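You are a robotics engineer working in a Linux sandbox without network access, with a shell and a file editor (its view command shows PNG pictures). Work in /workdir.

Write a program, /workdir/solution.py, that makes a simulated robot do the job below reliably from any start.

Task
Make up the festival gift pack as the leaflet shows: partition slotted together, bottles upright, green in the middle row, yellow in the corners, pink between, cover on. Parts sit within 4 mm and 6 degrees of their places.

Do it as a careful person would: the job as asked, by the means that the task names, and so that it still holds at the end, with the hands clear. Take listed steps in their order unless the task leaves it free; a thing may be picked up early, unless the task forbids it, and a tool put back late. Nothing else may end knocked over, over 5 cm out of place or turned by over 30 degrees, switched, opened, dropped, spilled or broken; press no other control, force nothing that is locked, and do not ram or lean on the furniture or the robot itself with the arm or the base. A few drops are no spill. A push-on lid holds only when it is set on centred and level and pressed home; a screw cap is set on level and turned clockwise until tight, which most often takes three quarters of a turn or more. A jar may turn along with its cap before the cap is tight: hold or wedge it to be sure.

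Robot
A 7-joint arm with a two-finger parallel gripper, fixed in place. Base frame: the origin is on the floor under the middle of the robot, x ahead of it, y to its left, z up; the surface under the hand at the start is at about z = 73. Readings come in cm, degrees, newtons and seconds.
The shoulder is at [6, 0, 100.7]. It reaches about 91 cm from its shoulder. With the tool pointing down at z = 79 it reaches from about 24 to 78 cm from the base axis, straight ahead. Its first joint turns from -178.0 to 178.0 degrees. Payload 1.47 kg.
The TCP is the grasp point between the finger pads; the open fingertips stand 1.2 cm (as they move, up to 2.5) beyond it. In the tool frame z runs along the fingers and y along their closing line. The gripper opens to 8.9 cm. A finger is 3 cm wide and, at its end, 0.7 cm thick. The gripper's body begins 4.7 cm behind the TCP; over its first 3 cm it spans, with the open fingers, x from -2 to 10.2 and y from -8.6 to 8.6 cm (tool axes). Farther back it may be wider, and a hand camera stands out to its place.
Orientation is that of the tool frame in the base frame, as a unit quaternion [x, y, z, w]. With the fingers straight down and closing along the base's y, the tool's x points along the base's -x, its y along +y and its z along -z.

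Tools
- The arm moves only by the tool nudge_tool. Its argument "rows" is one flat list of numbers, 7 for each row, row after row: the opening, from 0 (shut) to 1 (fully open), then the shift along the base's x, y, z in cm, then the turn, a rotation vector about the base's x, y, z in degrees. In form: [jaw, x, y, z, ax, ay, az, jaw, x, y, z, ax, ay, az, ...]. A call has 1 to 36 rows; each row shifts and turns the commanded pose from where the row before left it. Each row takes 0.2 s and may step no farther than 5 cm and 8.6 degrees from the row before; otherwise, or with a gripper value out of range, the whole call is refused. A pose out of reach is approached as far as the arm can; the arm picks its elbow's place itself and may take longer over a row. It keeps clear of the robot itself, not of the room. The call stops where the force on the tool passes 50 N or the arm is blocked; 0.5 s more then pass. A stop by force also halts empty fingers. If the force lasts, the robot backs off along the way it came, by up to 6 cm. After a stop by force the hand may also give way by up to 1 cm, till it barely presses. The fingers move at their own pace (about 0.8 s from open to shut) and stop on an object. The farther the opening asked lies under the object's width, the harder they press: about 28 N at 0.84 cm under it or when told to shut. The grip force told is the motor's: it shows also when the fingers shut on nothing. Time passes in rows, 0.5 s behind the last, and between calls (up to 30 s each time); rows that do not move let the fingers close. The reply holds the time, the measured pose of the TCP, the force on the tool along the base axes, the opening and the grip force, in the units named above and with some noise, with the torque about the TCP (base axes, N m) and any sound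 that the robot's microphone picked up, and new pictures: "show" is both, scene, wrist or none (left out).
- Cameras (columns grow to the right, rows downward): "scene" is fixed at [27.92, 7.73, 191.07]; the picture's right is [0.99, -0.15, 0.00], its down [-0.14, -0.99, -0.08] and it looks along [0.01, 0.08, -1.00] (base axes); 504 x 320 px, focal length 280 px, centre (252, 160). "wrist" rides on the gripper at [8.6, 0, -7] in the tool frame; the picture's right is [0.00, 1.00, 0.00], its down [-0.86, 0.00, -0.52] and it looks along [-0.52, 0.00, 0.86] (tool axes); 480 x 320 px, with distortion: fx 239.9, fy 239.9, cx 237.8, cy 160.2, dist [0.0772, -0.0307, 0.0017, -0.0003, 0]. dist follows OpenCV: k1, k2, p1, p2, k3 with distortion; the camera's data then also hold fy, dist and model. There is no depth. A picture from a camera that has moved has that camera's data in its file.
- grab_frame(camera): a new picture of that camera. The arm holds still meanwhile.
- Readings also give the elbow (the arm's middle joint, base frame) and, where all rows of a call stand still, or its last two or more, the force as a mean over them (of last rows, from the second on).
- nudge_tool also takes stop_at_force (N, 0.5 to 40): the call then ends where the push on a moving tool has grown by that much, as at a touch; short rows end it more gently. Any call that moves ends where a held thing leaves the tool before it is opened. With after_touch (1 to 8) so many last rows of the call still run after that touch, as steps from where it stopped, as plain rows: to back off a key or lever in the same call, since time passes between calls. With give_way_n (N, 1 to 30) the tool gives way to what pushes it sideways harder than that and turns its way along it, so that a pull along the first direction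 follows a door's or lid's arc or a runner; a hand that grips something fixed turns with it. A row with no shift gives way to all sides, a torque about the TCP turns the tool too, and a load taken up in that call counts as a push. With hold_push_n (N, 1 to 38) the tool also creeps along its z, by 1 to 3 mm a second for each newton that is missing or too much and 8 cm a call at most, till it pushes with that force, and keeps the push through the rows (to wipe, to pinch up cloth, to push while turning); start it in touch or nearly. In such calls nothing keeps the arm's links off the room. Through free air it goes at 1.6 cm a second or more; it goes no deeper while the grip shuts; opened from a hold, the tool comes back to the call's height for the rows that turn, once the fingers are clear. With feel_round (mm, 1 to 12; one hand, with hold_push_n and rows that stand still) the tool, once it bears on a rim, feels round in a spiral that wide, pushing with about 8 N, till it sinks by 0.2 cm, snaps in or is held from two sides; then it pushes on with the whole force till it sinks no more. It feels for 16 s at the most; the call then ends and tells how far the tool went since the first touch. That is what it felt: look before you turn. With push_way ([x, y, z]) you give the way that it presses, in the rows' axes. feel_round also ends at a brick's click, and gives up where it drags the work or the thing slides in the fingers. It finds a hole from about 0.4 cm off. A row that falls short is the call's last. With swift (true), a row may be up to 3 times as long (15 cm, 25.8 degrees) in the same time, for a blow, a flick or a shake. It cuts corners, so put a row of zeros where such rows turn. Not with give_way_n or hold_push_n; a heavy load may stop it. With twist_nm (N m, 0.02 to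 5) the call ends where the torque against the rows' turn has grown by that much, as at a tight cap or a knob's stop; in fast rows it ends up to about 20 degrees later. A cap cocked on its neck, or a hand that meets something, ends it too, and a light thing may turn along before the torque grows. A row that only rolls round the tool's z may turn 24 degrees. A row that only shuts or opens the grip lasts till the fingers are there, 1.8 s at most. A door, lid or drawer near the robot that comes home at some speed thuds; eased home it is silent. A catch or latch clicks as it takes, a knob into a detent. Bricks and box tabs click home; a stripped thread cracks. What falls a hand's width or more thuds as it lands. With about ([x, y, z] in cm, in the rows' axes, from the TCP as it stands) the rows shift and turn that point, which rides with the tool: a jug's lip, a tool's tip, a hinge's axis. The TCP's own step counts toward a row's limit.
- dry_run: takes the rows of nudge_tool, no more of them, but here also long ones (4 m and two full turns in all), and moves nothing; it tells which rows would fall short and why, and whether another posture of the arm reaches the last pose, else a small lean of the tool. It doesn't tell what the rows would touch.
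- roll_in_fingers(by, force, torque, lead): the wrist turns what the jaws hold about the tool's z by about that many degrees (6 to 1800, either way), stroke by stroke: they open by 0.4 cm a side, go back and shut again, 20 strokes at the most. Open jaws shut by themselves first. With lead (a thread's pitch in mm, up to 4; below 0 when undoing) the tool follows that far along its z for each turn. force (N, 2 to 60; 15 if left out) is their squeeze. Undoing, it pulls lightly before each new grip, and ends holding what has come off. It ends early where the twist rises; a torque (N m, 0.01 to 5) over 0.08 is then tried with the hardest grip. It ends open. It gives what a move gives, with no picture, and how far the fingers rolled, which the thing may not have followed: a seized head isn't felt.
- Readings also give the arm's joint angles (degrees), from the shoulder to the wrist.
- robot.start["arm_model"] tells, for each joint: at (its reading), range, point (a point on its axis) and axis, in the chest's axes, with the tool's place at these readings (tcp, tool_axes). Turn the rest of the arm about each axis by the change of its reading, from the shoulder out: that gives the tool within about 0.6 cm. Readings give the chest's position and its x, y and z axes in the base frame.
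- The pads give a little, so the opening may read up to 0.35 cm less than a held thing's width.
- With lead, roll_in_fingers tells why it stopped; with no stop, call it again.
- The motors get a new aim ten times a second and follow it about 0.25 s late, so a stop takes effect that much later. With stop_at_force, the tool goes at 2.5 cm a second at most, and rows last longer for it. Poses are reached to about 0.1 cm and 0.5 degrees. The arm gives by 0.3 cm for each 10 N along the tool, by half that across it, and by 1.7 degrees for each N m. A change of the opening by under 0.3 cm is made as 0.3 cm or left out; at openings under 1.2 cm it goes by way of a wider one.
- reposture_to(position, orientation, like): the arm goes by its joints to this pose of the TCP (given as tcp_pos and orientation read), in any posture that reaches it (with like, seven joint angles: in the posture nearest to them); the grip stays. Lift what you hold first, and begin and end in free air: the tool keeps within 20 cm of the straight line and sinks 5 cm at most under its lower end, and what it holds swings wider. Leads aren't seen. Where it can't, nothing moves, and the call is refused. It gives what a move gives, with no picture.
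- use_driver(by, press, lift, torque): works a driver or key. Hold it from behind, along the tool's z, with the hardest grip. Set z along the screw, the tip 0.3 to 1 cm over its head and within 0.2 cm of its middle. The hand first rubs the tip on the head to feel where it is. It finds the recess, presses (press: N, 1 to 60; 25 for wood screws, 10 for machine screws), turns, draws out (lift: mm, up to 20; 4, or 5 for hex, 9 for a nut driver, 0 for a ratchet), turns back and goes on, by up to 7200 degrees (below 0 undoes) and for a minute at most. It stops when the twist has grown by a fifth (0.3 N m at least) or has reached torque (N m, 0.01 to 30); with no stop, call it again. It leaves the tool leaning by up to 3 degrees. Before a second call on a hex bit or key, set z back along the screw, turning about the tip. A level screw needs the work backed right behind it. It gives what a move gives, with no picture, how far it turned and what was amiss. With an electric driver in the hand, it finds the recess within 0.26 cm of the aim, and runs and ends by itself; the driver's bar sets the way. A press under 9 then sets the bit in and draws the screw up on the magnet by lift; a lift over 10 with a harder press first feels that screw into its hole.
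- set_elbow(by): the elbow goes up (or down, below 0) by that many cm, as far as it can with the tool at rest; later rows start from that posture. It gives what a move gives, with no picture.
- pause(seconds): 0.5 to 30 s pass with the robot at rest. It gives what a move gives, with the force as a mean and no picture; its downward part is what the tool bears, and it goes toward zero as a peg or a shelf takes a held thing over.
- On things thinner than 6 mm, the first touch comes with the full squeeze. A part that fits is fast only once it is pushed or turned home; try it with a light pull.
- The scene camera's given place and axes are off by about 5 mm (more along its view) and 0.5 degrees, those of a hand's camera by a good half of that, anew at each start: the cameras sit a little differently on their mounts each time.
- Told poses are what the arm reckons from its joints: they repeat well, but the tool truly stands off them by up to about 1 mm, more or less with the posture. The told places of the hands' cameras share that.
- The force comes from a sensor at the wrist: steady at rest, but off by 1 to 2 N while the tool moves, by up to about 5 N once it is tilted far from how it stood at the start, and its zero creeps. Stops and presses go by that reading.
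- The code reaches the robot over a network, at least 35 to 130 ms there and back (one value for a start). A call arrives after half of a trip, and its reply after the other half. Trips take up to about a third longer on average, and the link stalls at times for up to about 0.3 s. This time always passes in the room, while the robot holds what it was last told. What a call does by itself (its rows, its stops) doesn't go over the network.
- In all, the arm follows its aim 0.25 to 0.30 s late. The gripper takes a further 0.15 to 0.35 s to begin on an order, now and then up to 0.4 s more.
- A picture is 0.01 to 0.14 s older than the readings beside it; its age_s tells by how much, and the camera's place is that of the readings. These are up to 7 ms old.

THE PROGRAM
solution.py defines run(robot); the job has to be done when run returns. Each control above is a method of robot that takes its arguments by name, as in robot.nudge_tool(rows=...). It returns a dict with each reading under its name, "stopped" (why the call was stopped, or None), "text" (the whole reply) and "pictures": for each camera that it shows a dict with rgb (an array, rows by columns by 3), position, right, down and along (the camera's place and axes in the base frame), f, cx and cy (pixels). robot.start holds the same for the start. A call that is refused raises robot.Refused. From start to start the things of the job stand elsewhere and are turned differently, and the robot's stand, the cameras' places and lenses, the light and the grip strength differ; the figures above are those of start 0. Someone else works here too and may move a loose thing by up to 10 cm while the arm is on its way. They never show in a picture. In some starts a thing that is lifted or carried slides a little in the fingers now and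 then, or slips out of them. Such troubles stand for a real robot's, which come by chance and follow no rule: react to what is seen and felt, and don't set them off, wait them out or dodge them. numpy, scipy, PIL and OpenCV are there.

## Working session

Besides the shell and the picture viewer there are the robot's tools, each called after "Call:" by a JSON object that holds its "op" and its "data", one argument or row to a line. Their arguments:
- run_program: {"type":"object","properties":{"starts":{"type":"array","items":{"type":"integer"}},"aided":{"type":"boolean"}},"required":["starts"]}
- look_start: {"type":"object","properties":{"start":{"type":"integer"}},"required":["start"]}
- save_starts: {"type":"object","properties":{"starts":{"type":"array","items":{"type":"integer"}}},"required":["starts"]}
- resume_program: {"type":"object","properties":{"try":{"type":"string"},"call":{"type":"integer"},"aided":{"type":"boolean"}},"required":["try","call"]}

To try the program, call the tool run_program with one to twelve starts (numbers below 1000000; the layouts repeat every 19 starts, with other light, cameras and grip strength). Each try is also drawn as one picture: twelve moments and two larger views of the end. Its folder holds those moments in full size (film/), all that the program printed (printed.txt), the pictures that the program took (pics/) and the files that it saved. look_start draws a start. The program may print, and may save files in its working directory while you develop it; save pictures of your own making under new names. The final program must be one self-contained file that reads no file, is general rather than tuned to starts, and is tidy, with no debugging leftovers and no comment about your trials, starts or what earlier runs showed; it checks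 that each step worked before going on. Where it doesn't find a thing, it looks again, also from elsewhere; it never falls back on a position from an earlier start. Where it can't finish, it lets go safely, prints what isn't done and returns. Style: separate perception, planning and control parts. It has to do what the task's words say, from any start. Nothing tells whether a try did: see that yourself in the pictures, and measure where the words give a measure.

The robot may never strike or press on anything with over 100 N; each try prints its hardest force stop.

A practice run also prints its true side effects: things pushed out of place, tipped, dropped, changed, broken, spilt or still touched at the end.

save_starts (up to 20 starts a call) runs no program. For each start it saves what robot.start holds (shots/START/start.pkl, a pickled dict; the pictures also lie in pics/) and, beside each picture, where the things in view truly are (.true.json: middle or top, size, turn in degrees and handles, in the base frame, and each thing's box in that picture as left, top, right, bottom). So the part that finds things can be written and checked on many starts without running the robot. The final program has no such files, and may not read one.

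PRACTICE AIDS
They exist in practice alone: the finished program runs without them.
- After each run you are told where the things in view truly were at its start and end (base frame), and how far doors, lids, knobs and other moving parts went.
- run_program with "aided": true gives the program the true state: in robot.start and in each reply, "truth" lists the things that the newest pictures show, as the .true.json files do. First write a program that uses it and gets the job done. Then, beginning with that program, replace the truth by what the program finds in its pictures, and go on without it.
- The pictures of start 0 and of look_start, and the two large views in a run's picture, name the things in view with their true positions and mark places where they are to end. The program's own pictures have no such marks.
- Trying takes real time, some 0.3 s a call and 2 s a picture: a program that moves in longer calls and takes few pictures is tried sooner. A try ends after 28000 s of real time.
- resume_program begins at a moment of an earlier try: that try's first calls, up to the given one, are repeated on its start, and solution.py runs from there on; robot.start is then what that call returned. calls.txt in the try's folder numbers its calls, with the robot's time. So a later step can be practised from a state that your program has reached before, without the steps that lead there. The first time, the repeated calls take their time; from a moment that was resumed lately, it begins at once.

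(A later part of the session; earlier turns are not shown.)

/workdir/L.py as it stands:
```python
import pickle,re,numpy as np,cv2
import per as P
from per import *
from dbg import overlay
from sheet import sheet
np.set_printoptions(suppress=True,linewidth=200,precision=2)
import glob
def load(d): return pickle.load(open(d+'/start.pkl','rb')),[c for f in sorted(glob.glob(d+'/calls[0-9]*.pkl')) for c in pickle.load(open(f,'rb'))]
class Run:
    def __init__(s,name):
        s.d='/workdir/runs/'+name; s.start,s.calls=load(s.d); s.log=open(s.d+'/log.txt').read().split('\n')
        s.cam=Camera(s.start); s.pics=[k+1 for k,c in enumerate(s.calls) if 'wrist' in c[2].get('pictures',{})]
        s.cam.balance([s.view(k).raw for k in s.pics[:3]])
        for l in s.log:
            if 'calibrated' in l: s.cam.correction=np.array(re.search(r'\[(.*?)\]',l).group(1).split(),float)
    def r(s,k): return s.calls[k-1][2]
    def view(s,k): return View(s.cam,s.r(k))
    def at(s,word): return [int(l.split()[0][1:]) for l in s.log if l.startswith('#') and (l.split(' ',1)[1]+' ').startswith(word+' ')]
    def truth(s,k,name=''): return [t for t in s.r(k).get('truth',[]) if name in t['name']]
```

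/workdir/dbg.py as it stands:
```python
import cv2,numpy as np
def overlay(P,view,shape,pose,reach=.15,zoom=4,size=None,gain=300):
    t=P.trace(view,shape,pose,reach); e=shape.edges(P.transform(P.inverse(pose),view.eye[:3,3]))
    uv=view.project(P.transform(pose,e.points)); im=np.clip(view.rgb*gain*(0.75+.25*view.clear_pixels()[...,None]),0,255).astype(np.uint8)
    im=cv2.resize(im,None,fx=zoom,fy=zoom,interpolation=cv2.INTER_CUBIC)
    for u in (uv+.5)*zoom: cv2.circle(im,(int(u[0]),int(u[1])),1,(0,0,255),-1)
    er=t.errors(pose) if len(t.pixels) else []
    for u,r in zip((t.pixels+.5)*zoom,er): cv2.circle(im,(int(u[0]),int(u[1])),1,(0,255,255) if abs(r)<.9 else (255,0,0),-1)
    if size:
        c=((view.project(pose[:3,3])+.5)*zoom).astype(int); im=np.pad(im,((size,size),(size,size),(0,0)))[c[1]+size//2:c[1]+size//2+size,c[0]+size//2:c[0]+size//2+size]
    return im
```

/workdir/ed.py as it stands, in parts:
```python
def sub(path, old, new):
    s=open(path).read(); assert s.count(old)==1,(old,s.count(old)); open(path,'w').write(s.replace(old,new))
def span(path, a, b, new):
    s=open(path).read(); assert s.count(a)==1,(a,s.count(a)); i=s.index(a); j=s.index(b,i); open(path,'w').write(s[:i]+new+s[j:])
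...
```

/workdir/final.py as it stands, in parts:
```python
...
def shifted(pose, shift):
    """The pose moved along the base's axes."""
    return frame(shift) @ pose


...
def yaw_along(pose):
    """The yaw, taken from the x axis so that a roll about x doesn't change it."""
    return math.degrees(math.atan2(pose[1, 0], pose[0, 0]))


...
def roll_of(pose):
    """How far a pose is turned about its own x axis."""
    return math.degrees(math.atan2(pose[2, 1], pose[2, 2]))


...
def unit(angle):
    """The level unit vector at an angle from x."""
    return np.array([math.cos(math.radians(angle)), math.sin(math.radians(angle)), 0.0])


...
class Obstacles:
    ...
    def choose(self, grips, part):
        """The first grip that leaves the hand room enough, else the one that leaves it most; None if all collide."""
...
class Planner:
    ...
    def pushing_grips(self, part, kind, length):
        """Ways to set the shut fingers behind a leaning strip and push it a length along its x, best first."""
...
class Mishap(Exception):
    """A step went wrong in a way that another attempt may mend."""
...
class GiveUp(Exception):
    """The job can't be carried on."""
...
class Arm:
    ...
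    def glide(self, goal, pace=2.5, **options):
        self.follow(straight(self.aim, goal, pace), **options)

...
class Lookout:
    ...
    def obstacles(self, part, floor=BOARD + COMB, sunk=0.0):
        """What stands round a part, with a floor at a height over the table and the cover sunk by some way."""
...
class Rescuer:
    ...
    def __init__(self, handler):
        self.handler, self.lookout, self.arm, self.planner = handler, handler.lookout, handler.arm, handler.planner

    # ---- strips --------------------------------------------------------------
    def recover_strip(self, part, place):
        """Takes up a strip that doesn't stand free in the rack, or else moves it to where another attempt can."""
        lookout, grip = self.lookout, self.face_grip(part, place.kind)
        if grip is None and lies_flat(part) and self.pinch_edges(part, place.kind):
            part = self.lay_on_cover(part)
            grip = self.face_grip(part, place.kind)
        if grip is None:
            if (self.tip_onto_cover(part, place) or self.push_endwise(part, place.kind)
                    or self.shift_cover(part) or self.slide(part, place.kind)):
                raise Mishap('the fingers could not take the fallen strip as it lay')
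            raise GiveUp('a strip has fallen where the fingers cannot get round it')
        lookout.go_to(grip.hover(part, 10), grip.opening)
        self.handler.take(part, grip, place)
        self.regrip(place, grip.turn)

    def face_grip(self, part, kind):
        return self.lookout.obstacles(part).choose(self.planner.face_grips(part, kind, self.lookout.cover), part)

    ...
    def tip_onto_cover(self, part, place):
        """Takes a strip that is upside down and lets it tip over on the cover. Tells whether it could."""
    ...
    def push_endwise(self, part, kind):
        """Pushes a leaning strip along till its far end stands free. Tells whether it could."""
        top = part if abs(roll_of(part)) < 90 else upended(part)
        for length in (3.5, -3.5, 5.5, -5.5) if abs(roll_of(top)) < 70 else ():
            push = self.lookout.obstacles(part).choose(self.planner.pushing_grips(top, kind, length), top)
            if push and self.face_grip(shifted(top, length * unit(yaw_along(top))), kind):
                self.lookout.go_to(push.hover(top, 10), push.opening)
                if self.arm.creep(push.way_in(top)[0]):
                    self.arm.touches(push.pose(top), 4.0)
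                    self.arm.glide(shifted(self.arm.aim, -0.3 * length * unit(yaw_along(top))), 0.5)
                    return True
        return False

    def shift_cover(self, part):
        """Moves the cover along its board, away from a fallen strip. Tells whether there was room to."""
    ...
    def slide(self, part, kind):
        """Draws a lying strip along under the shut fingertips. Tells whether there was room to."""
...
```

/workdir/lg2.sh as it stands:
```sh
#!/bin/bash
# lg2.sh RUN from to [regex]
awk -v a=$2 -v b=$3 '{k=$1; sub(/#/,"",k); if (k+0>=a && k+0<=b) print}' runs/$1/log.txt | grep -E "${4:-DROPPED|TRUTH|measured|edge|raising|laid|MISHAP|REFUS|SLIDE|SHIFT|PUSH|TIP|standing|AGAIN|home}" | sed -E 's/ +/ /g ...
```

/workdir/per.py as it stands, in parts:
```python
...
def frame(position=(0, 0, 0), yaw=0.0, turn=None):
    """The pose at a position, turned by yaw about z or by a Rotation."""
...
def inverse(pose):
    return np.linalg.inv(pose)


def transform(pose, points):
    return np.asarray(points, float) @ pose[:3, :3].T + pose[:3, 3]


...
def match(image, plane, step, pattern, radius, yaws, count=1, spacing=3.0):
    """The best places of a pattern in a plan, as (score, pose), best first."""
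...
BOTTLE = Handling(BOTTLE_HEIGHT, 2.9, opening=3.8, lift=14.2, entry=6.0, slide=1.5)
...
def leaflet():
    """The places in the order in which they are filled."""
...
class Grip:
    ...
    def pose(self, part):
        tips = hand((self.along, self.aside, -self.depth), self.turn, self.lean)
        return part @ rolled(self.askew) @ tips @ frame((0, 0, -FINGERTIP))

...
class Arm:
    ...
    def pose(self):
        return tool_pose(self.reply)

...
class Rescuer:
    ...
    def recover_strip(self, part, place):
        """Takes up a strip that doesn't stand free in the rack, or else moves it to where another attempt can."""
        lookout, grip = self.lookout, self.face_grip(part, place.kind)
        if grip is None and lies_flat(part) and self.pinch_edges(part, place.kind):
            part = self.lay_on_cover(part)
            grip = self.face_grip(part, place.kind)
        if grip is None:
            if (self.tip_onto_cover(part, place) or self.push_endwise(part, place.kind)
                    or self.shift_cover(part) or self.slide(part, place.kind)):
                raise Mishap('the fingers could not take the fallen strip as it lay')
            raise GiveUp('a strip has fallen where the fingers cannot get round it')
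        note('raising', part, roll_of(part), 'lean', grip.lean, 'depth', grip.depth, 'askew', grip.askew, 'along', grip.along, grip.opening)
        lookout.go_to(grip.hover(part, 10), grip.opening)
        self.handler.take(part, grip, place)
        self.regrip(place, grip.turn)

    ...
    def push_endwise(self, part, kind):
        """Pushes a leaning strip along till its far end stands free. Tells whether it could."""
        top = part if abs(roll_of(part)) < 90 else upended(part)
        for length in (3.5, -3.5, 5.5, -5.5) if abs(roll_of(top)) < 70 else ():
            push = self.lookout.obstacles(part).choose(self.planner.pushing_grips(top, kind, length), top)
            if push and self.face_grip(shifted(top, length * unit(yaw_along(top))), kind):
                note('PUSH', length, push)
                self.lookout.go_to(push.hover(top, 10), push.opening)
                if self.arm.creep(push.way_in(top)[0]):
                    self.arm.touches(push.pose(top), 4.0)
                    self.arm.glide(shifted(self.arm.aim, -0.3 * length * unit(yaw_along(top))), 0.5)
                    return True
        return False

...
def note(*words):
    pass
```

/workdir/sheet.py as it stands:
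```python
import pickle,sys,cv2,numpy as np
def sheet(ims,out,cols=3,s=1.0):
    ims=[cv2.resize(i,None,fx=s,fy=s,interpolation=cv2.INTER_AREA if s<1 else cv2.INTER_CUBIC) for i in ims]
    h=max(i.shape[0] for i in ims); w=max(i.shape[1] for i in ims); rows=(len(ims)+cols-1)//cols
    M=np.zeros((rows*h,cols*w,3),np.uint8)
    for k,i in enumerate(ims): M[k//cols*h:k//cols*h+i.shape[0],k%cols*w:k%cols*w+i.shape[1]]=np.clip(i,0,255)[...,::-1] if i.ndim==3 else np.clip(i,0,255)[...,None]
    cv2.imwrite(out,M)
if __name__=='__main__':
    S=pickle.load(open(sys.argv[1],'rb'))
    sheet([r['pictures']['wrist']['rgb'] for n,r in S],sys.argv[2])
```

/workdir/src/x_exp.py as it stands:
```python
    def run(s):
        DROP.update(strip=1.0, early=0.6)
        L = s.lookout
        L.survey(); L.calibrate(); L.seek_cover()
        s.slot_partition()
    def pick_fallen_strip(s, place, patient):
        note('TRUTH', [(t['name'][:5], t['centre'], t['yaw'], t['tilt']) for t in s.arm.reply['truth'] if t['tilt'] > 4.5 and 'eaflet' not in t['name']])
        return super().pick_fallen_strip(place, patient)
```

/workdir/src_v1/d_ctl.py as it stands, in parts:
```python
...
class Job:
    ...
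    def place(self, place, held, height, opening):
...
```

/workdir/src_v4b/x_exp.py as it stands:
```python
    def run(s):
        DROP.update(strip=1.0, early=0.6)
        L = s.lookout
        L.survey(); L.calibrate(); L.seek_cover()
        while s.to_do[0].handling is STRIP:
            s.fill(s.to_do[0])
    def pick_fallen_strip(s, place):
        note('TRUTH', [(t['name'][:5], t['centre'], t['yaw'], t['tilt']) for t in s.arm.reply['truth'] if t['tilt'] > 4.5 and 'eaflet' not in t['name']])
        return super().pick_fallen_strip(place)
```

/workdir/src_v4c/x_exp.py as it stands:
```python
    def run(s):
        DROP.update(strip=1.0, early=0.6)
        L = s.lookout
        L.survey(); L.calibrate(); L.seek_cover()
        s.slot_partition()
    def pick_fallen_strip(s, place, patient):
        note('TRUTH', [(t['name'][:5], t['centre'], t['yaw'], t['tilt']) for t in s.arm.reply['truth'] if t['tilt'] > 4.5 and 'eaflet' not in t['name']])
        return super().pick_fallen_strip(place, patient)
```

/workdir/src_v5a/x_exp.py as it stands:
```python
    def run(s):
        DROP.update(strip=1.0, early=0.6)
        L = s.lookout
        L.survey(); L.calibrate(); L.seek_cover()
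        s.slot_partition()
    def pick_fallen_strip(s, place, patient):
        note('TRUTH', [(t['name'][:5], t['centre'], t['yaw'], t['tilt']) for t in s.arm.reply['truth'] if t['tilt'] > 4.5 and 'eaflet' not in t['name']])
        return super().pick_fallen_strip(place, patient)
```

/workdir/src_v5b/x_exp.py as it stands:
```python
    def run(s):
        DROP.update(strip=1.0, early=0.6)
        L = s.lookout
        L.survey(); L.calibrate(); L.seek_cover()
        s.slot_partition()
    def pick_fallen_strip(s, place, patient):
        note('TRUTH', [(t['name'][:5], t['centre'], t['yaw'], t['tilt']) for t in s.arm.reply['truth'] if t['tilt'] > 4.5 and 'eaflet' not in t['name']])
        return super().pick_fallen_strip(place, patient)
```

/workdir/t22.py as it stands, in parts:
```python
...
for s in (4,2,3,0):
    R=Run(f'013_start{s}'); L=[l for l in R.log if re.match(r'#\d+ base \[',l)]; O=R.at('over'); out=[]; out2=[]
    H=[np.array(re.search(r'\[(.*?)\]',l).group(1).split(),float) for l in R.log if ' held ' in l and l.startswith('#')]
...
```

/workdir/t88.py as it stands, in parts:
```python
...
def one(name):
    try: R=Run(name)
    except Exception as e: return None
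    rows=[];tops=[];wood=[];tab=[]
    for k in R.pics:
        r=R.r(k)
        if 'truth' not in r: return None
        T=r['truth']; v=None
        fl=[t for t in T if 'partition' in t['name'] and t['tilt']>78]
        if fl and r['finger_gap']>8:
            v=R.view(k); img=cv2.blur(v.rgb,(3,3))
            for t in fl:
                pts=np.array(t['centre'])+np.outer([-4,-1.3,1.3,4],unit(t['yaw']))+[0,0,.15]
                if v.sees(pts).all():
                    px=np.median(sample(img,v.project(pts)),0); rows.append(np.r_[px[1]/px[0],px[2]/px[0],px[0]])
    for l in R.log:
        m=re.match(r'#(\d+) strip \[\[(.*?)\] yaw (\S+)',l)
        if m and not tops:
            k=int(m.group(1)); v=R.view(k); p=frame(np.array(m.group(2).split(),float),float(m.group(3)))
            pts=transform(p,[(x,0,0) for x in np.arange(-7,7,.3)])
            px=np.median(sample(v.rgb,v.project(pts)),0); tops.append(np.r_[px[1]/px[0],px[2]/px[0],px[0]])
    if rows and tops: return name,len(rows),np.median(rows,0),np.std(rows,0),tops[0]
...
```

```bash
cd /workdir; ./lg2.sh 050_start77 0 999 'cells|CENTRE|inspect|press' 400 | sed -E 's/ -?[0-9]\.[0-9]* ?\]\)/)/g' | tail -8;  for s in 76 78; do echo; ./lg2.sh 050_start$s 0 999 'cells|CENTRE|press' 400 | sed -E 's/ -?[0-9]\.[0-9]* ?\]\)/)/g' | grep -B3 -A1 CENTRE; done; grep -B2 -A2 REFUS runs/050_start72/log.txt | cut -c1-250
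```

```text
#234 cells 4 6 ((0 [-0.04 0.03) (2 [0.02 0.01) (6 [-0.15 -0.09) (4 [ 0.12 -0.07))
#250 cells 5 7 ((1 [0.06 0.03) (3 [-0.02 0.07) (6 [-0.14 -0.09) (5 [-0.06 -0.08) (7 [-0.05 0.03))
#266 cells 6 8 ((2 [0.01 0.06) (0 [-0.07 0.06) (1 [0.09 0.05) (8 [ 0.06 -0.01) (7 [ 0.02 0.04) (4 [ 0.11 -0.06))
#282 cells 9 9 ((2 [0. 0.05) (0 [-0.05 0.1) (1 [0.08 0.07) (3 [-0.01 0.06) (9 [ 0.02 -0.07) (8 [ 0.05 -0.01) (7 [-0.04 0.06) (5 [-0.08 -0.07) (4 [ 0.11 -0.06))
#299 cells 8 10 ((2 [ 0.01 0.05) (0 [-0.06 0.06) (1 [ 0.11 0.04) (10 [ 0.03 -0.06) (8 [ 0.05 -0.02) (9 [ 0.06 -0.07) (6 [-0.15 -0.07) (4 [ 0.1 -0.03))
#315 cells 10 11 ((0 [-0.07 0.07) (1 [0.08 0.04) (3 [0. 0.06) (10 [ 0.02 -0.04) (11 [-0.03 -0.03) (8 [ 0.06 -0.02) (9 [ 0.03 -0.08) (6 [-0.15 -0.04) (7 [-0.06 0.05) (5 [-0.05 -0.1))
#318 cells 12 12 ((2 [0.02 0.05) (0 [-0.05 0.06) (1 [0.1 0.04) (3 [0. 0.04) (10 [ 0.03 -0.04) (11 [-0.02 -0.03) (8 [ 0.06 -0.02) (9 [ 0.06 -0.06) (6 [-0.13 -0.03) (7 [-0.03 0.05) (5 [-0.03 -0.07) (4 [ 0.08 -0.05))
#334 inspect cover 1.00 [-0.06 0.01 0.03] 0.19

#243 cells 4 6 ((0 [ 0.11 -0.07) (1 [ 0.16 -0.1) (2 [ 0.1 0.01) (6 [ 0.02 -0.01))
#259 cells 5 7 ((1 [-0.02 -0.09) (0 [-0.05 -0.07) (3 [-0.12 0.01) (7 [-0.01 0.) (5 [-0.04 -0.05))
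#276 cells 6 8 ((2 [ 0.11 0.03) (0 [ 0.05 -0.06) (1 [ 0.1 -0.09) (8 [ 0.25 -0.08) (6 [ 0.03 -0.02) (4 [ 0.15 -0.06))
#281 CENTRE [-0.24 -0.2 0.04]
#289 cells 6 9 ((2 [ 0.09 0.05) (1 [ 0.11 -0.09) (0 [ 0.07 -0.06) (8 [-0.03 0.15) (6 [ 0.02 0.02) (4 [ 0.17 -0.05))

#222 cells 4 5 ((3 [-0.1 0.08) (0 [0.04 0.01) (1 [-0.03 0.01) (5 [-0.05 -0.11))
#238 cells 4 6 ((1 [ 0. -0.04) (0 [0.07 0.02) (3 [ 0.02 0.03) (6 [ 0.08 -0.07))
#254 cells 5 7 ((2 [-0.13 -0.02) (3 [-0.11 0.04) (0 [-0.01 0.02) (1 [-0.07 0.) (7 [-0.09 -0.26))
#259 CENTRE [ 0.2 -0.09 -0.01]
#267 cells 5 8 ((3 [-0.11 0.06) (2 [-0.09 -0.04) (0 [-0. 0.02) (1 [-0.06 -0.01) (7 [ 0.02 -0.09))
#17 calibrated [ 0.05 -0.13 -0.08 -0.01 -0.32  0.12] [[52.41 14.24 79.13] yaw -24.7 tilt 0.0 sup 0.94 n 1634 sd [0.   0.   0.01 0.   0.   0.02]]
   REFUSED reposture_to it found no way there; nothing moved
#21 bottles ((green [ 43.96 -13.04  86.28]) (green [ 36.38 -12.66  86.23]) (green [ 59.16 -13.74  86.15]) (green [ 51.53 -13.38  86.29]) (pink [ 50.81 -29.28  86.32]) (pink [ 43.23 -28.88  86.44]) (pink [ 35.71 -28.51  86.52]) (yellow [ 58.8  -21.7  
#22 bottles ((green [ 43.96 -13.04  86.28]) (green [ 36.38 -12.66  86.23]) (green [ 59.16 -13.74  86.15]) (green [ 51.53 -13.38  86.29]) (pink [ 50.81 -29.28  86.32]) (pink [ 43.23 -28.88  86.44]) (pink [ 35.71 -28.51  86.52]) (yellow [ 58.8  -21.7  
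```

```bash
cd /workdir; cat > t100.py <<'E'
import sys,glob,os,re
from L import *
rows=[]
for d in sorted(glob.glob('runs/050_*')):
    name=os.path.basename(d); R=Run(name); tr=R.r(len(R.calls)).get('truth',[])
    for k in R.pics[-8:][::-1]:
        for t in R.r(k).get('truth',[]):
            if not any(t['name']==u['name'] and np.linalg.norm(np.subtract(t['centre'],u['centre']))<.5 for u in tr): tr=tr+[t]
    b=[t for t in tr if 'base' in t['name']][0]
    mine={}
    for l in R.log:
        if ' cells ' in l:
            for c,v in re.findall(r'\((\d+) \[(.*?)\]\)',l): mine[int(c)]=np.array(v.split(),float)
        if re.match(r'#\d+ base ',l): yaw=float(re.search(r'yaw (\S+)',l).group(1))
    B=frame(b['centre'],yaw)   # my yaw is finer than the rounded truth
    cells=[p for p in leaflet() if p.handling is BOTTLE]
    out=[]
    for t in tr:
        if 'bottle' in t['name']:
            p=transform(inverse(B),t['centre'])[:2]; k=int(np.argmin([np.linalg.norm(p-c.pose[:2,3]) for c in cells]))
            e=p-cells[k].pose[:2,3]
            if np.linalg.norm(e)<1: out.append((k,*e,*mine[k][:2]))
    out=np.array(out); dd=out[:,1:3]-out[:,3:]; rows.append(np.c_[out,dd-dd.mean(0)])
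    print(name,len(out),'yaw',yaw,b['yaw'],'mean diff',dd.mean(0),'sd',dd.std(0),'worst true',np.linalg.norm(out[:,1:3],axis=1).max().round(2),'mine',np.linalg.norm(out[:,3:],axis=1).max().round(2))
rows=np.vstack(rows)
for k in range(12):
    r=rows[rows[:,0]==k]
    if len(r): print(k,cells[k].pose[:2,3],len(r),'true mean',r[:,1:3].mean(0),'sd',r[:,1:3].std(0),'true-mine',r[:,5:].mean(0))
E
python t100.py
```

```text
050_start70 9 yaw -87.2 93.0 mean diff [ 0.08 -0.01] sd [0.02 0.02] worst true 0.14 mine 0.12
050_start71 9 yaw -26.9 153.0 mean diff [ 0.07 -0.03] sd [0.04 0.04] worst true 0.2 mine 0.19
050_start72 9 yaw -24.7 -25.0 mean diff [-0.04 -0.04] sd [0.04 0.03] worst true 0.2 mine 0.16
050_start73 9 yaw 52.5 -127.0 mean diff [-0.   -0.02] sd [0.04 0.03] worst true 0.1 mine 0.14
050_start74 11 yaw -77.0 -77.0 mean diff [0.09 0.01] sd [0.06 0.05] worst true 0.32 mine 0.19
050_start75 12 yaw 26.1 -154.0 mean diff [-0.02 -0.06] sd [0.04 0.02] worst true 0.21 mine 0.18
050_start76 9 yaw 70.8 71.0 mean diff [-0.14  0.04] sd [0.03 0.04] worst true 0.17 mine 0.13
050_start77 9 yaw 49.8 -130.0 mean diff [-0.11 -0.07] sd [0.04 0.02] worst true 0.33 mine 0.13
050_start78 10 yaw -85.6 -86.0 mean diff [0.11 0.  ] sd [0.04 0.04] worst true 0.17 mine 0.13
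050_start79 9 yaw -72.7 107.0 mean diff [ 0.06 -0.05] sd [0.05 0.03] worst true 0.22 mine 0.11
050_start80 9 yaw 35.5 -145.0 mean diff [-0.05 -0.01] sd [0.03 0.05] worst true 0.17 mine 0.12
050_start81 9 yaw 36.8 -143.0 mean diff [-0.08 -0.08] sd [0.07 0.03] worst true 0.18 mine 0.18
0 [-2.65  0.  ] 12 true mean [-0.02 -0.  ] sd [0.08 0.05] true-mine [-0.02  0.01]
1 [2.65 0.  ] 12 true mean [-0.01 -0.02] sd [0.05 0.05] true-mine [ 0.   -0.02]
2 [-7.95  0.  ] 12 true mean [-0.04  0.03] sd [0.05 0.07] true-mine [-0.02  0.02]
3 [7.95 0.  ] 12 true mean [-0.01 -0.01] sd [0.06 0.05] true-mine [ 0.03 -0.01]
4 [-7.95  5.3 ] 12 true mean [-0.   -0.03] sd [0.09 0.07] true-mine [-0.    0.02]
5 [7.95 5.3 ] 9 true mean [ 0.01 -0.05] sd [0.1  0.05] true-mine [0.01 0.  ]
6 [-7.95 -5.3 ] 8 true mean [-0.05 -0.04] sd [0.16 0.05] true-mine [-0.03 -0.02]
7 [ 7.95 -5.3 ] 8 true mean [ 0.02 -0.06] sd [0.1  0.06] true-mine [ 0.02 -0.03]
8 [-2.65  5.3 ] 6 true mean [0.06 0.02] sd [0.07 0.09] true-mine [0.   0.02]
9 [2.65 5.3 ] 8 true mean [ 0.06 -0.01] sd [0.11 0.07] true-mine [-0.01  0.01]
10 [-2.65 -5.3 ] 9 true mean [ 0.01 -0.03] sd [0.09 0.08] true-mine [-0.01 -0.  ]
11 [ 2.65 -5.3 ] 6 true mean [ 0.03 -0.03] sd [0.05 0.09] true-mine [ 0.02 -0.02]
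```

```bash
cd /workdir; cat moved.py | head -30; grep -l "no longer where it was" runs/*/printed.txt | head -30; grep -h "no longer where it was" runs/*/printed.txt | sort | uniq -c; du -sh runs; df -h /workdir | tail -1
```

```text
"""dev: things that jumped while the hand was away"""
import sys,glob,os,pickle,numpy as np
def main(d):
    start,calls=pickle.load(open(d+'/calls.pkl','rb'))
    known=[[t['name'],np.array(t['centre'])] for t in start.get('truth',[])]; out=[]
    first=len(known)
    for k,(n,a,r) in enumerate(calls,1):
        tcp=np.array(r['tcp_pos']); grip=r['gripper_force']>10
        base=[c for nm,c in known if 'base' in nm]
        for t in r.get('truth',[]):
            c=np.array(t['centre']); same=[e for e in known if e[0]==t['name']]
            if grip and np.hypot(*(c-tcp)[:2])<6: continue
            dist=min([np.linalg.norm(e[1]-c) for e in same] or [99])
            if dist>0.7:
                inbox=base and np.hypot(*(c-base[0])[:2])<11 and 'base' not in t['name']
                if 'base' in t['name'] or 'cover' in t['name'] and same: same[0][1]=c
                else: known.append([t['name'],c])
                if not inbox: out.append(f"#{k} {t['name'][:14]} {c} tilt {t['tilt']} d={dist:.1f}")
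    print(os.path.basename(d),out)
for d in sorted(glob.glob(f'/workdir/runs/{sys.argv[1]}_*')):
    if os.path.exists(d+'/calls.pkl'): main(d)
runs/015_start2/printed.txt
runs/016_start16/printed.txt
runs/018_start21/printed.txt
runs/023_start33/printed.txt
runs/023_start39/printed.txt
runs/027_start3/printed.txt
runs/028_start11/printed.txt
runs/033_start48/printed.txt
runs/040_start52/printed.txt
runs/042_start1/printed.txt
runs/042_start7/printed.txt
runs/042_start9/printed.txt
runs/044_start5/printed.txt
      4 green bottle: the bottle is no longer where it was
     11 long strip: the strip is no longer where it was
     12 pink bottle: the bottle is no longer where it was
      7 yellow bottle: the bottle is no longer where it was
19G	runs
/dev/vda        252G   21G   61G  26% /
```

```bash
cd /workdir; sed -i "s|start,calls=pickle.load(open(d+'/calls.pkl','rb'))|start,calls=pickle.load(open(d+'/start.pkl','rb')),[c for f in sorted(glob.glob(d+'/calls[0-9]*.pkl')) for c in pickle.load(open(f,'rb'))]|; s|os.path.exists(d+'/calls.pkl')|os.path.exists(d+'/start.pkl')|" moved.py; sed -i "s|if not inbox: out.append|if not inbox and k>24: out.append|" moved.py; python moved.py 049 | cut -c1-400; python moved.py 050 | cut -c1-400
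```

```text
049_start60 []
049_start61 ['#32 long partition [10.  56.1 78. ] tilt 28 d=1.5', '#58 gift pack cove [20.3 63.1 79.5] tilt 0 d=2.1', '#58 long partition [12.5 54.1 78.1] tilt 24 d=3.2', '#58 long partition [13.1 55.4 76.8] tilt 4 d=1.9', '#58 short partitio [ 6.5 48.6 76.8] tilt 0 d=3.4', '#58 short partitio [ 8.1 50.3 76.8] tilt 0 d=2.3', '#58 short partitio [ 9.7 51.9 76.8] tilt 0 d=2.3', '#59 long partition [
049_start62 []
049_start63 []
049_start64 []
049_start65 []
049_start66 []
049_start67 []
049_start68 []
049_start69 []
050_start70 []
050_start71 []
050_start72 []
050_start73 []
050_start74 []
050_start75 []
050_start76 []
050_start77 []
050_start78 []
050_start79 []
050_start80 []
050_start81 []
```

```bash
cd /workdir; awk '{k=$1; sub(/#/,"",k); if (k+0>=26 && k+0<=100) print}' runs/049_start61/log.txt | grep -vE '^#[0-9]+ (base|rack|fallen|ends|strips) ' | sed -E 's/ +/ /g; s/np.float64//g; s/(\.[0-9]{2})[0-9]+/\1/g; s/ sd .*//' | cut -c1-230 | head -70; python - <<'E'
from L import *
R=Run('049_start61')
for k in range(48,64):
    n,a,r=R.calls[k-1]; print(k,n,{x:y for x,y in a.items() if x not in('rows','like','position','orientation')},r['tcp_pos'],r['finger_gap'],r['wrist_force'],(r['stopped'] or '')[:40],[(t['name'][:5],t['centre'],t['tilt']) for t in r.get('truth',[]) if 'cover' in t['name'] or t['tilt']>5 and 'strip' in t['name']])
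E
```

```text
#29 gripped 0.28 [-0.05 0.01 0.75]
 #30 t=73.6 [8.79, 55.36, 94.9] gap 0.0 stop=stopped in row 12: the held thing left the tool; the command ['heard: thud']
#30 MISHAP the part slipped out of the fingers
#34 inspect long 0.13 [0. 0.1 0.13] 0.40
#38 inspect long 0.10 [0. 0.1 0.38] 0.17
#40 cover [[18.48 64.3 82.94] yaw -47.4 tilt 0.0 sup 0.99 n 153
#46 standing 2 short short short
#53 measured 0.56 -30.64 [10.04 56.25 78.09] <[11.15 57.31 80.67] yaw -47.7 tilt 30.6> [[10.97 57.14 80.67] yaw -47.7 tilt 30.6 sup 0.83 n 405
#53 PUSH 3.50 Grip(turn=270, lean=0, depth=(2.72), opening=0.0, along=-8.35, aside=(-1.01), askew=30.63, lead_in=(Grip(turn=270, lean=0, depth=(2.72), opening=0.0, along=-13.6, aside=(-1.01), askew=30.63, lead_in=()), Grip(turn=27
#59 MISHAP the fingers could not take the fallen strip as it lay
#63 inspect long 0.12 [0. 0.06 0.13] 0.20
#67 inspect long 0.14 [-0. 0.09 0.41] 0.02
#69 cover [[20.31 63.27 83.04] yaw -43.5 tilt 0.0 sup 1.00 n 142
#75 standing 2 short short short long long
#79 strip [[11.61 53.34 79.91] yaw -43.7 tilt 0.0 sup 0.88 n 101
#80 strip hover 0 1.70 0 1.70 0 [[11.63 53.36 79.91] yaw -43.7 tilt 0.0 sup 1.00 n 80
#84 gripped 0.28 [-0. -0.01 0.8 ]
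#89 down [-0. -0.01 4.99]
#90 press [28.77 41.11 85.67] [-0.84 -1.05 2.11] [ 0.02 -0.01 -0.01]
#91 resync 0.18
#91 press [28.77 41.11 85.63] [-0.83 -0.95 2.72] [ 0.08 -0.1 -0.02]
#92 resync 0.15
#92 press [28.7 40.97 85.39] [0.34 0.21 0.25] [0. 0.04 0. ]
#93 down [-0.04 -0.15 0.02]
#94 home True [-0.04 -0.14 -0. ]
#99 inspect long 0.99 [-0. 0. 0.04] 0.04
48 reposture_to {} [12.15, 53.66, 98.14] 8.83 [-0.6, -0.6, 1.3]  [('gift ', [18.5, 64.2, 79.5], 0), ('long ', [10.0, 56.1, 78.0], 28)]
49 nudge_tool {'show': 'wrist'} [12.09, 53.61, 97.94] 8.83 [-0.4, -0.2, 1.2]  [('gift ', [18.5, 64.2, 79.5], 0), ('long ', [10.0, 56.1, 78.0], 28)]
50 nudge_tool {'show': 'wrist'} [3.74, 49.26, 95.84] 8.83 [1.1, -1.0, 0.8]  [('gift ', [18.5, 64.2, 79.5], 0), ('long ', [10.0, 56.1, 78.0], 28)]
51 nudge_tool {'show': 'wrist'} [5.31, 60.97, 97.0] 8.83 [0.2, -0.1, 0.1]  [('gift ', [18.5, 64.2, 79.5], 0), ('long ', [10.0, 56.1, 78.0], 28)]
52 nudge_tool {'show': 'wrist'} [17.18, 61.63, 96.14] 8.83 [-1.5, 0.0, 1.8]  [('gift ', [18.5, 64.2, 79.5], 0), ('long ', [10.0, 56.1, 78.0], 28)]
53 nudge_tool {'show': 'wrist'} [17.13, 48.15, 95.01] 8.83 [-1.0, -0.8, 2.6]  [('gift ', [18.5, 64.2, 79.5], 0), ('long ', [10.0, 56.1, 78.0], 28)]
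54 nudge_tool {} [17.19, 48.18, 98.12] 8.83 [-0.8, -0.9, 2.2]  [('gift ', [18.5, 64.2, 79.5], 0), ('long ', [10.0, 56.1, 78.0], 28)]
55 reposture_to {} [0.92, 66.52, 98.11] 8.83 [0.2, -0.3, 0.2]  [('gift ', [18.5, 64.2, 79.5], 0), ('long ', [10.0, 56.1, 78.0], 28)]
56 nudge_tool {} [0.96, 66.54, 90.24] 0.0 [0.3, -0.2, 0.1]  [('gift ', [18.5, 64.2, 79.5], 0), ('long ', [10.0, 56.1, 78.0], 28)]
57 nudge_tool {'stop_at_force': 5.0} [0.99, 66.54, 80.24] 0.0 [0.1, -0.1, 0.0]  [('gift ', [18.5, 64.2, 79.5], 0), ('long ', [10.0, 56.1, 78.0], 28)]
58 nudge_tool {'stop_at_force': 4.0} [4.41, 62.63, 80.34] 0.0 [-2.2, 2.3, 0.8]  [('gift ', [20.3, 63.1, 79.5], 0), ('long ', [12.5, 54.1, 78.1], 24)]
59 nudge_tool {} [3.72, 63.34, 80.26] 0.0 [0.0, -0.5, -0.1]  [('gift ', [20.3, 63.1, 79.5], 0)]
60 nudge_tool {} [3.74, 63.3, 98.12] 0.0 [0.1, -0.5, -0.1]  [('gift ', [20.3, 63.1, 79.5], 0)]
61 reposture_to {} [22.31, 38.43, 98.12] 0.0 [1.0, -1.1, 0.2]  [('gift ', [20.3, 63.1, 79.5], 0)]
62 nudge_tool {'show': 'wrist'} [22.29, 38.4, 93.72] 8.87 [1.1, -1.3, 0.4]  [('gift ', [20.3, 63.1, 79.5], 0)]
63 nudge_tool {'show': 'wrist'} [27.45, 30.71, 93.71] 8.87 [1.2, -1.2, 0.1]  [('gift ', [20.3, 63.1, 79.5], 0)]
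```

```bash
cd /workdir; cat > e_tmp.py <<'E'
from ed import *
sub(D,"""        self.handler, self.lookout, self.arm, self.planner = handler, handler.lookout, handler.arm, handler.planner
""","""        self.handler, self.lookout, self.arm, self.planner = handler, handler.lookout, handler.arm, handler.planner
        self.tried = []                 # the means by which the present strip was to be freed
        self.pushed = np.zeros(3)       # the sum of all pushes, which the loose board may have followed
""")
span(D,"            if (self.tip_onto_cover(part, place) or","        note('raising'","""            self.free_strip(part, place)
            raise Mishap('the fingers could not take the fallen strip as it lay')
        self.tried.clear()
""")
sub(D,"""    def face_grip(self, part, kind):""",'''    def free_strip(self, part, place):
        """Moves a strip, or what hems it in, by the means that has been tried least."""
        moves = {'tip': lambda: self.tip_onto_cover(part, place), 'push': lambda: self.push_endwise(part, place.kind),
                 'make room': lambda: self.shift_cover(part), 'slide': lambda: self.slide(part, place.kind)}
        for means in sorted(moves, key=self.tried.count):
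            if moves[means]():
                self.tried.append(means)
                return
        raise GiveUp('a strip has fallen where the fingers cannot get round it')

    def face_grip(self, part, kind):''')
span(D,"        for length in (3.5, -3.5, 5.5, -5.5) if","                note('PUSH'","""        if abs(roll_of(top)) >= 70:
            return False
        along = unit(yaw_along(top))
        for length in sorted((3.5, -3.5, 5.5, -5.5), key=lambda length: np.linalg.norm(self.pushed + length * along)):
            push = self.lookout.obstacles(part).choose(self.planner.pushing_grips(top, kind, length), top)
            if push and self.face_grip(shifted(top, length * along), kind):
""")
sub(D,"""                    self.arm.glide(shifted(self.arm.aim, -0.3 * length * unit(yaw_along(top))), 0.5)
""","""                    self.pushed += length * along
                    self.arm.glide(shifted(self.arm.aim, -0.3 * length * along), 0.5)
""")
E
python e_tmp.py && ./build.sh drop 7 src/x_exp.py && awk 'length>120 {print FILENAME": "FNR": "$0}' final.py; sed -n '/def recover_strip/,/def face_grip/p;/def push_endwise/,/def shift_cover/p' final.py
```

```text
    def recover_strip(self, part, place):
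        """Takes up a strip that doesn't stand free in the rack, or else moves it to where another attempt can."""
        lookout, grip = self.lookout, self.face_grip(part, place.kind)
        if grip is None and lies_flat(part) and self.pinch_edges(part, place.kind):
            part = self.lay_on_cover(part)
            grip = self.face_grip(part, place.kind)
        if grip is None:
            self.free_strip(part, place)
            raise Mishap('the fingers could not take the fallen strip as it lay')
        self.tried.clear()
        lookout.go_to(grip.hover(part, 10), grip.opening)
        self.handler.take(part, grip, place)
        self.regrip(place, grip.turn)

    def free_strip(self, part, place):
        """Moves a strip, or what hems it in, by the means that has been tried least."""
        moves = {'tip': lambda: self.tip_onto_cover(part, place), 'push': lambda: self.push_endwise(part, place.kind),
                 'make room': lambda: self.shift_cover(part), 'slide': lambda: self.slide(part, place.kind)}
        for means in sorted(moves, key=self.tried.count):
            if moves[means]():
                self.tried.append(means)
                return
        raise GiveUp('a strip has fallen where the fingers cannot get round it')

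    def face_grip(self, part, kind):
    def push_endwise(self, part, kind):
        """Pushes a leaning strip along till its far end stands free. Tells whether it could."""
        top = part if abs(roll_of(part)) < 90 else upended(part)
        if abs(roll_of(top)) >= 70:
            return False
        along = unit(yaw_along(top))
        for length in sorted((3.5, -3.5, 5.5, -5.5), key=lambda length: np.linalg.norm(self.pushed + length * along)):
            push = self.lookout.obstacles(part).choose(self.planner.pushing_grips(top, kind, length), top)
            if push and self.face_grip(shifted(top, length * along), kind):
                self.lookout.go_to(push.hover(top, 10), push.opening)
                if self.arm.creep(push.way_in(top)[0]):
                    self.arm.touches(push.pose(top), 4.0)
                    self.pushed += length * along
                    self.arm.glide(shifted(self.arm.aim, -0.3 * length * along), 0.5)
                    return True
        return False

    def shift_cover(self, part):
```

Call:
{"op": "run_program", "data": {
  "starts": [1,3,9,17],
  "aided": true
}}

```text
start 1: the program ran to its end; ended at 680 s after 280 calls; force stops 0; side effects: none; picture: runs/051_start1/film.png
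truly, at the start (base frame, cm): gift pack base middle [30.6, 48.5, 76.0], turned -130.0 degrees; gift pack cover middle [13.9, 79.0, 79.5], turned -44.0 degrees; long partition strip middle [4.9, 69.5, 76.8], turned -44.0 degrees; long partition strip middle [6.5, 71.2, 76.8], turned -44.0 degrees; short partition strip middle [0.1, 64.5, 76.8], turned -44.0 degrees; short partition strip middle [1.7, 66.2, 76.8], turned -44.0 degrees; short partition strip middle [3.3, 67.9, 76.8], turned -44.0 degrees; mango sherbet bottle middle [45.9, 14.9, 80.0], turned 66.0 degrees; rose sherbet bottle middle [52.5, 8.5, 80.0], turned -124.0 degrees; rose sherbet bottle middle [56.8, 13.4, 80.0], turned 39.0 degrees; mango sherbet bottle middle [51.8, 19.7, 80.0], turned 48.0 degrees; khus sherbet bottle middle [40.9, 21.2, 80.0], turned 12.0 degrees; khus sherbet bottle middle [46.8, 25.9, 80.0], turned 57.0 degrees; khus sherbet bottle middle [52.8, 30.6, 80.0], turned 39.0 degrees; khus sherbet bottle middle [58.7, 35.4, 80.0], turned 21.0 degrees; mango sherbet bottle middle [57.8, 24.4, 80.0], turned 30.0 degrees
truly, at the end (base frame, cm): gift pack base middle [30.6, 48.5, 76.0], turned -130.0 degrees; gift pack cover middle [13.5, 78.7, 79.5], turned -42.0 degrees; long partition strip middle [28.6, 50.3, 76.8], turned -130.0 degrees; long partition strip middle [32.6, 46.9, 76.8], turned -130.0 degrees; short partition strip middle [30.6, 48.5, 76.8], turned -40.0 degrees; short partition strip middle [34.0, 52.6, 76.8], turned -40.0 degrees; short partition strip middle [27.2, 44.6, 76.8], turned -40.0 degrees; mango sherbet bottle middle [45.9, 14.9, 80.0], turned 66.0 degrees; rose sherbet bottle middle [52.5, 8.5, 80.0], turned -124.0 degrees; rose sherbet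 bottle middle [56.8, 13.4, 80.0], turned 39.0 degrees; mango sherbet bottle middle [51.8, 19.7, 80.0], turned 48.0 degrees; khus sherbet bottle middle [40.9, 21.2, 80.0], turned 12.0 degrees; khus sherbet bottle middle [46.8, 25.9, 80.0], turned 57.0 degrees; khus sherbet bottle middle [52.8, 30.6, 80.0], turned 39.0 degrees; khus sherbet bottle middle [58.7, 35.4, 80.0], turned 21.0 degrees; mango sherbet bottle middle [57.8, 24.4, 80.0], turned 30.0 degrees
long strip: the part slipped out of the fingers
long strip: the part slipped out of the fingers
short strip: the part slipped out of the fingers
short strip: the part slipped out of the fingers
short strip: the part slipped out of the fingers
The gift pack is made up.

start 3: the program ran to its end; ended at 604 s after 275 calls; force stops 0; side effects: none; picture: runs/051_start3/film.png
truly, at the start (base frame, cm): gift pack base middle [32.9, 51.5, 76.0], turned 107.0 degrees; gift pack cover middle [14.8, 80.3, 79.5], turned -39.0 degrees; long partition strip middle [6.6, 70.1, 76.8], turned -39.0 degrees; long partition strip middle [8.0, 71.9, 76.8], turned -39.0 degrees; short partition strip middle [2.3, 64.7, 76.8], turned -39.0 degrees; short partition strip middle [3.7, 66.5, 76.8], turned -39.0 degrees; short partition strip middle [5.2, 68.3, 76.8], turned -39.0 degrees; mango sherbet bottle middle [44.6, 20.2, 80.0], turned 20.0 degrees; rose sherbet bottle middle [50.6, 13.6, 80.0], turned 57.0 degrees; rose sherbet bottle middle [56.5, 18.4, 80.0], turned 39.0 degrees; mango sherbet bottle middle [51.4, 24.6, 80.0], turned 48.0 degrees; khus sherbet bottle middle [40.4, 26.0, 80.0], turned 12.0 degrees; khus sherbet bottle middle [46.3, 30.8, 80.0], turned 57.0 degrees; khus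 sherbet bottle middle [52.2, 35.6, 80.0], turned 39.0 degrees; khus sherbet bottle middle [56.5, 40.9, 80.0], turned -122.0 degrees; mango sherbet bottle middle [57.1, 31.4, 80.0], turned -140.0 degrees
truly, at the end (base frame, cm): gift pack base middle [32.9, 51.5, 76.0], turned 107.0 degrees; gift pack cover middle [15.7, 80.9, 79.5], turned -40.0 degrees; long partition strip middle [35.4, 52.2, 76.8], turned -73.0 degrees; long partition strip middle [30.3, 50.7, 76.8], turned -73.0 degrees; short partition strip middle [32.8, 51.4, 76.8], turned -163.0 degrees; short partition strip middle [34.4, 46.4, 76.8], turned -163.0 degrees; short partition strip middle [31.3, 56.5, 76.8], turned -163.0 degrees; mango sherbet bottle middle [44.6, 20.2, 80.0], turned 20.0 degrees; rose sherbet bottle middle [50.6, 13.6, 80.0], turned 57.0 degrees; rose sherbet bottle middle [56.5, 18.4, 80.0], turned 39.0 degrees; mango sherbet bottle middle [51.4, 24.6, 80.0], turned 48.0 degrees; khus sherbet bottle middle [40.4, 26.0, 80.0], turned 12.0 degrees; khus sherbet bottle middle [46.3, 30.8, 80.0], turned 57.0 degrees; khus sherbet bottle middle [52.2, 35.6, 80.0], turned 39.0 degrees; khus sherbet bottle middle [56.5, 40.9, 80.0], turned -122.0 degrees; mango sherbet bottle middle [57.1, 31.4, 80.0], turned -140.0 degrees
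long strip: the part slipped out of the fingers
long strip: the part slipped out of the fingers
short strip: the part slipped out of the fingers
short strip: the part slipped out of the fingers
short strip: the part slipped out of the fingers
The gift pack is made up.

start 9: the program ran to its end; ended at 808 s after 354 calls; force stops 0; side effects: none; picture: runs/051_start9/film.png
truly, at the start (base frame, cm): gift pack base middle [28.6, 41.9, 76.0], turned -51.0 degrees; gift pack cover middle [16.9, 72.5, 79.5], turned -42.0 degrees; long partition strip middle [8.1, 62.8, 76.8], turned -42.0 degrees; long partition strip middle [9.7, 64.5, 76.8], turned -42.0 degrees; short partition strip middle [3.5, 57.7, 76.8], turned -42.0 degrees; short partition strip middle [5.0, 59.4, 76.8], turned -42.0 degrees; short partition strip middle [6.6, 61.1, 76.8], turned -42.0 degrees; mango sherbet bottle middle [44.5, 17.3, 80.0], turned 74.0 degrees; rose sherbet bottle middle [49.9, 9.5, 80.0], turned 9.0 degrees; rose sherbet bottle middle [55.5, 17.3, 80.0], turned 47.0 degrees; mango sherbet bottle middle [49.7, 22.8, 80.0], turned 56.0 degrees; khus sherbet bottle middle [38.7, 22.8, 80.0], turned 20.0 degrees; khus sherbet bottle middle [43.9, 28.3, 80.0], turned 65.0 degrees; khus sherbet bottle middle [49.1, 33.8, 80.0], turned 47.0 degrees; khus sherbet bottle middle [54.3, 39.4, 80.0], turned 29.0 degrees; mango sherbet bottle middle [54.9, 28.3, 80.0], turned 38.0 degrees
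truly, at the end (base frame, cm): gift pack base middle [28.5, 42.0, 76.0], turned -51.0 degrees; gift pack cover middle [16.9, 72.5, 79.5], turned -42.0 degrees; long partition strip middle [30.6, 43.7, 76.8], turned -51.0 degrees; long partition strip middle [26.5, 40.4, 76.8], turned -51.0 degrees; short partition strip middle [28.5, 42.0, 76.8], turned -141.0 degrees; short partition strip middle [31.9, 37.9, 76.8], turned -141.0 degrees; short partition strip middle [25.2, 46.1, 76.8], turned -141.0 degrees; mango sherbet bottle middle [44.5, 17.3, 80.0], turned 74.0 degrees; rose sherbet bottle middle [49.9, 9.5, 80.0], turned 9.0 degrees; rose sherbet bottle middle [55.5, 17.3, 80.0], turned 47.0 degrees; mango sherbet bottle middle [49.7, 22.8, 80.0], turned 56.0 degrees; khus sherbet bottle middle [38.7, 22.8, 80.0], turned 20.0 degrees; khus sherbet bottle middle [43.9, 28.3, 80.0], turned 65.0 degrees; khus sherbet bottle middle [49.1, 33.8, 80.0], turned 47.0 degrees; khus sherbet bottle middle [54.3, 39.4, 80.0], turned 29.0 degrees; mango sherbet bottle middle [54.9, 28.3, 80.0], turned 38.0 degrees
long strip: the part slipped out of the fingers
long strip: the part slipped out of the fingers
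long strip: the part slipped out of the fingers
long strip: the fingers could not take the fallen strip as it lay
short strip: the part slipped out of the fingers
short strip: the part slipped out of the fingers
short strip: the part slipped out of the fingers
The gift pack is made up.

start 17: the program ran to its end; ended at 1001 s after 453 calls; force stops 0; side effects: none; picture: runs/051_start17/film.png
truly, at the start (base frame, cm): gift pack base middle [36.9, 33.9, 76.0], turned -78.0 degrees; gift pack cover middle [18.6, 62.2, 79.5], turned -41.0 degrees; long partition strip middle [9.9, 52.4, 76.8], turned -41.0 degrees; long partition strip middle [11.4, 54.1, 76.8], turned -41.0 degrees; short partition strip middle [5.4, 47.2, 76.8], turned -41.0 degrees; short partition strip middle [6.9, 48.9, 76.8], turned -41.0 degrees; short partition strip middle [8.4, 50.6, 76.8], turned -41.0 degrees; mango sherbet bottle middle [51.8, -1.1, 80.0], turned 116.0 degrees; rose sherbet bottle middle [57.9, -4.8, 80.0], turned 67.0 degrees; rose sherbet bottle middle [62.9, 0.9, 80.0], turned 49.0 degrees; mango sherbet bottle middle [55.8, 6.8, 80.0], turned -118.0 degrees; khus sherbet bottle middle [45.8, 5.6, 80.0], turned 22.0 degrees; khus sherbet bottle middle [50.7, 11.3, 80.0], turned 67.0 degrees; khus sherbet bottle middle [55.7, 17.1, 80.0], turned 49.0 degrees; khus sherbet bottle middle [60.6, 22.9, 80.0], turned 31.0 degrees; mango sherbet bottle middle [61.7, 11.9, 80.0], turned 40.0 degrees
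truly, at the end (base frame, cm): gift pack base middle [36.9, 34.0, 76.0], turned -78.0 degrees; gift pack cover middle [22.7, 70.3, 79.4], turned 0.0 degrees; long partition strip middle [39.5, 34.6, 76.8], turned -77.0 degrees; long partition strip middle [34.4, 33.5, 76.8], turned -77.0 degrees; short partition strip middle [37.0, 34.0, 76.8], turned -168.0 degrees; short partition strip middle [38.1, 28.9, 76.8], turned -167.0 degrees; short partition strip middle [35.8, 39.2, 76.8], turned -167.0 degrees; mango sherbet bottle middle [51.8, -1.1, 80.0], turned 116.0 degrees; khus sherbet bottle middle [45.8, 5.6, 80.0], turned 22.0 degrees; khus sherbet bottle middle [50.7, 11.3, 80.0], turned 67.0 degrees; khus sherbet bottle middle [55.7, 17.1, 80.0], turned 49.0 degrees; khus sherbet bottle middle [60.6, 22.9, 80.0], turned 31.0 degrees; mango sherbet bottle middle [61.7, 11.9, 80.0], turned 40.0 degrees; rose sherbet bottle middle [69.3, 5.5, 80.0], turned 104.0 degrees; rose sherbet bottle middle [72.8, 12.5, 80.0], turned 76.0 degrees; mango sherbet bottle middle [66.7, 17.7, 80.0], turned 22.0 degrees
long strip: the part slipped out of the fingers
long strip: the fingers did not get hold of the part
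long strip: the part slipped out of the fingers
short strip: the part slipped out of the fingers
short strip: the part does not sit right in the fingers
short strip: the part slipped out of the fingers
short strip: the part does not sit right in the fingers
short strip: the part slipped out of the fingers
short strip: the fingers met something on their way down
The gift pack is made up.
```

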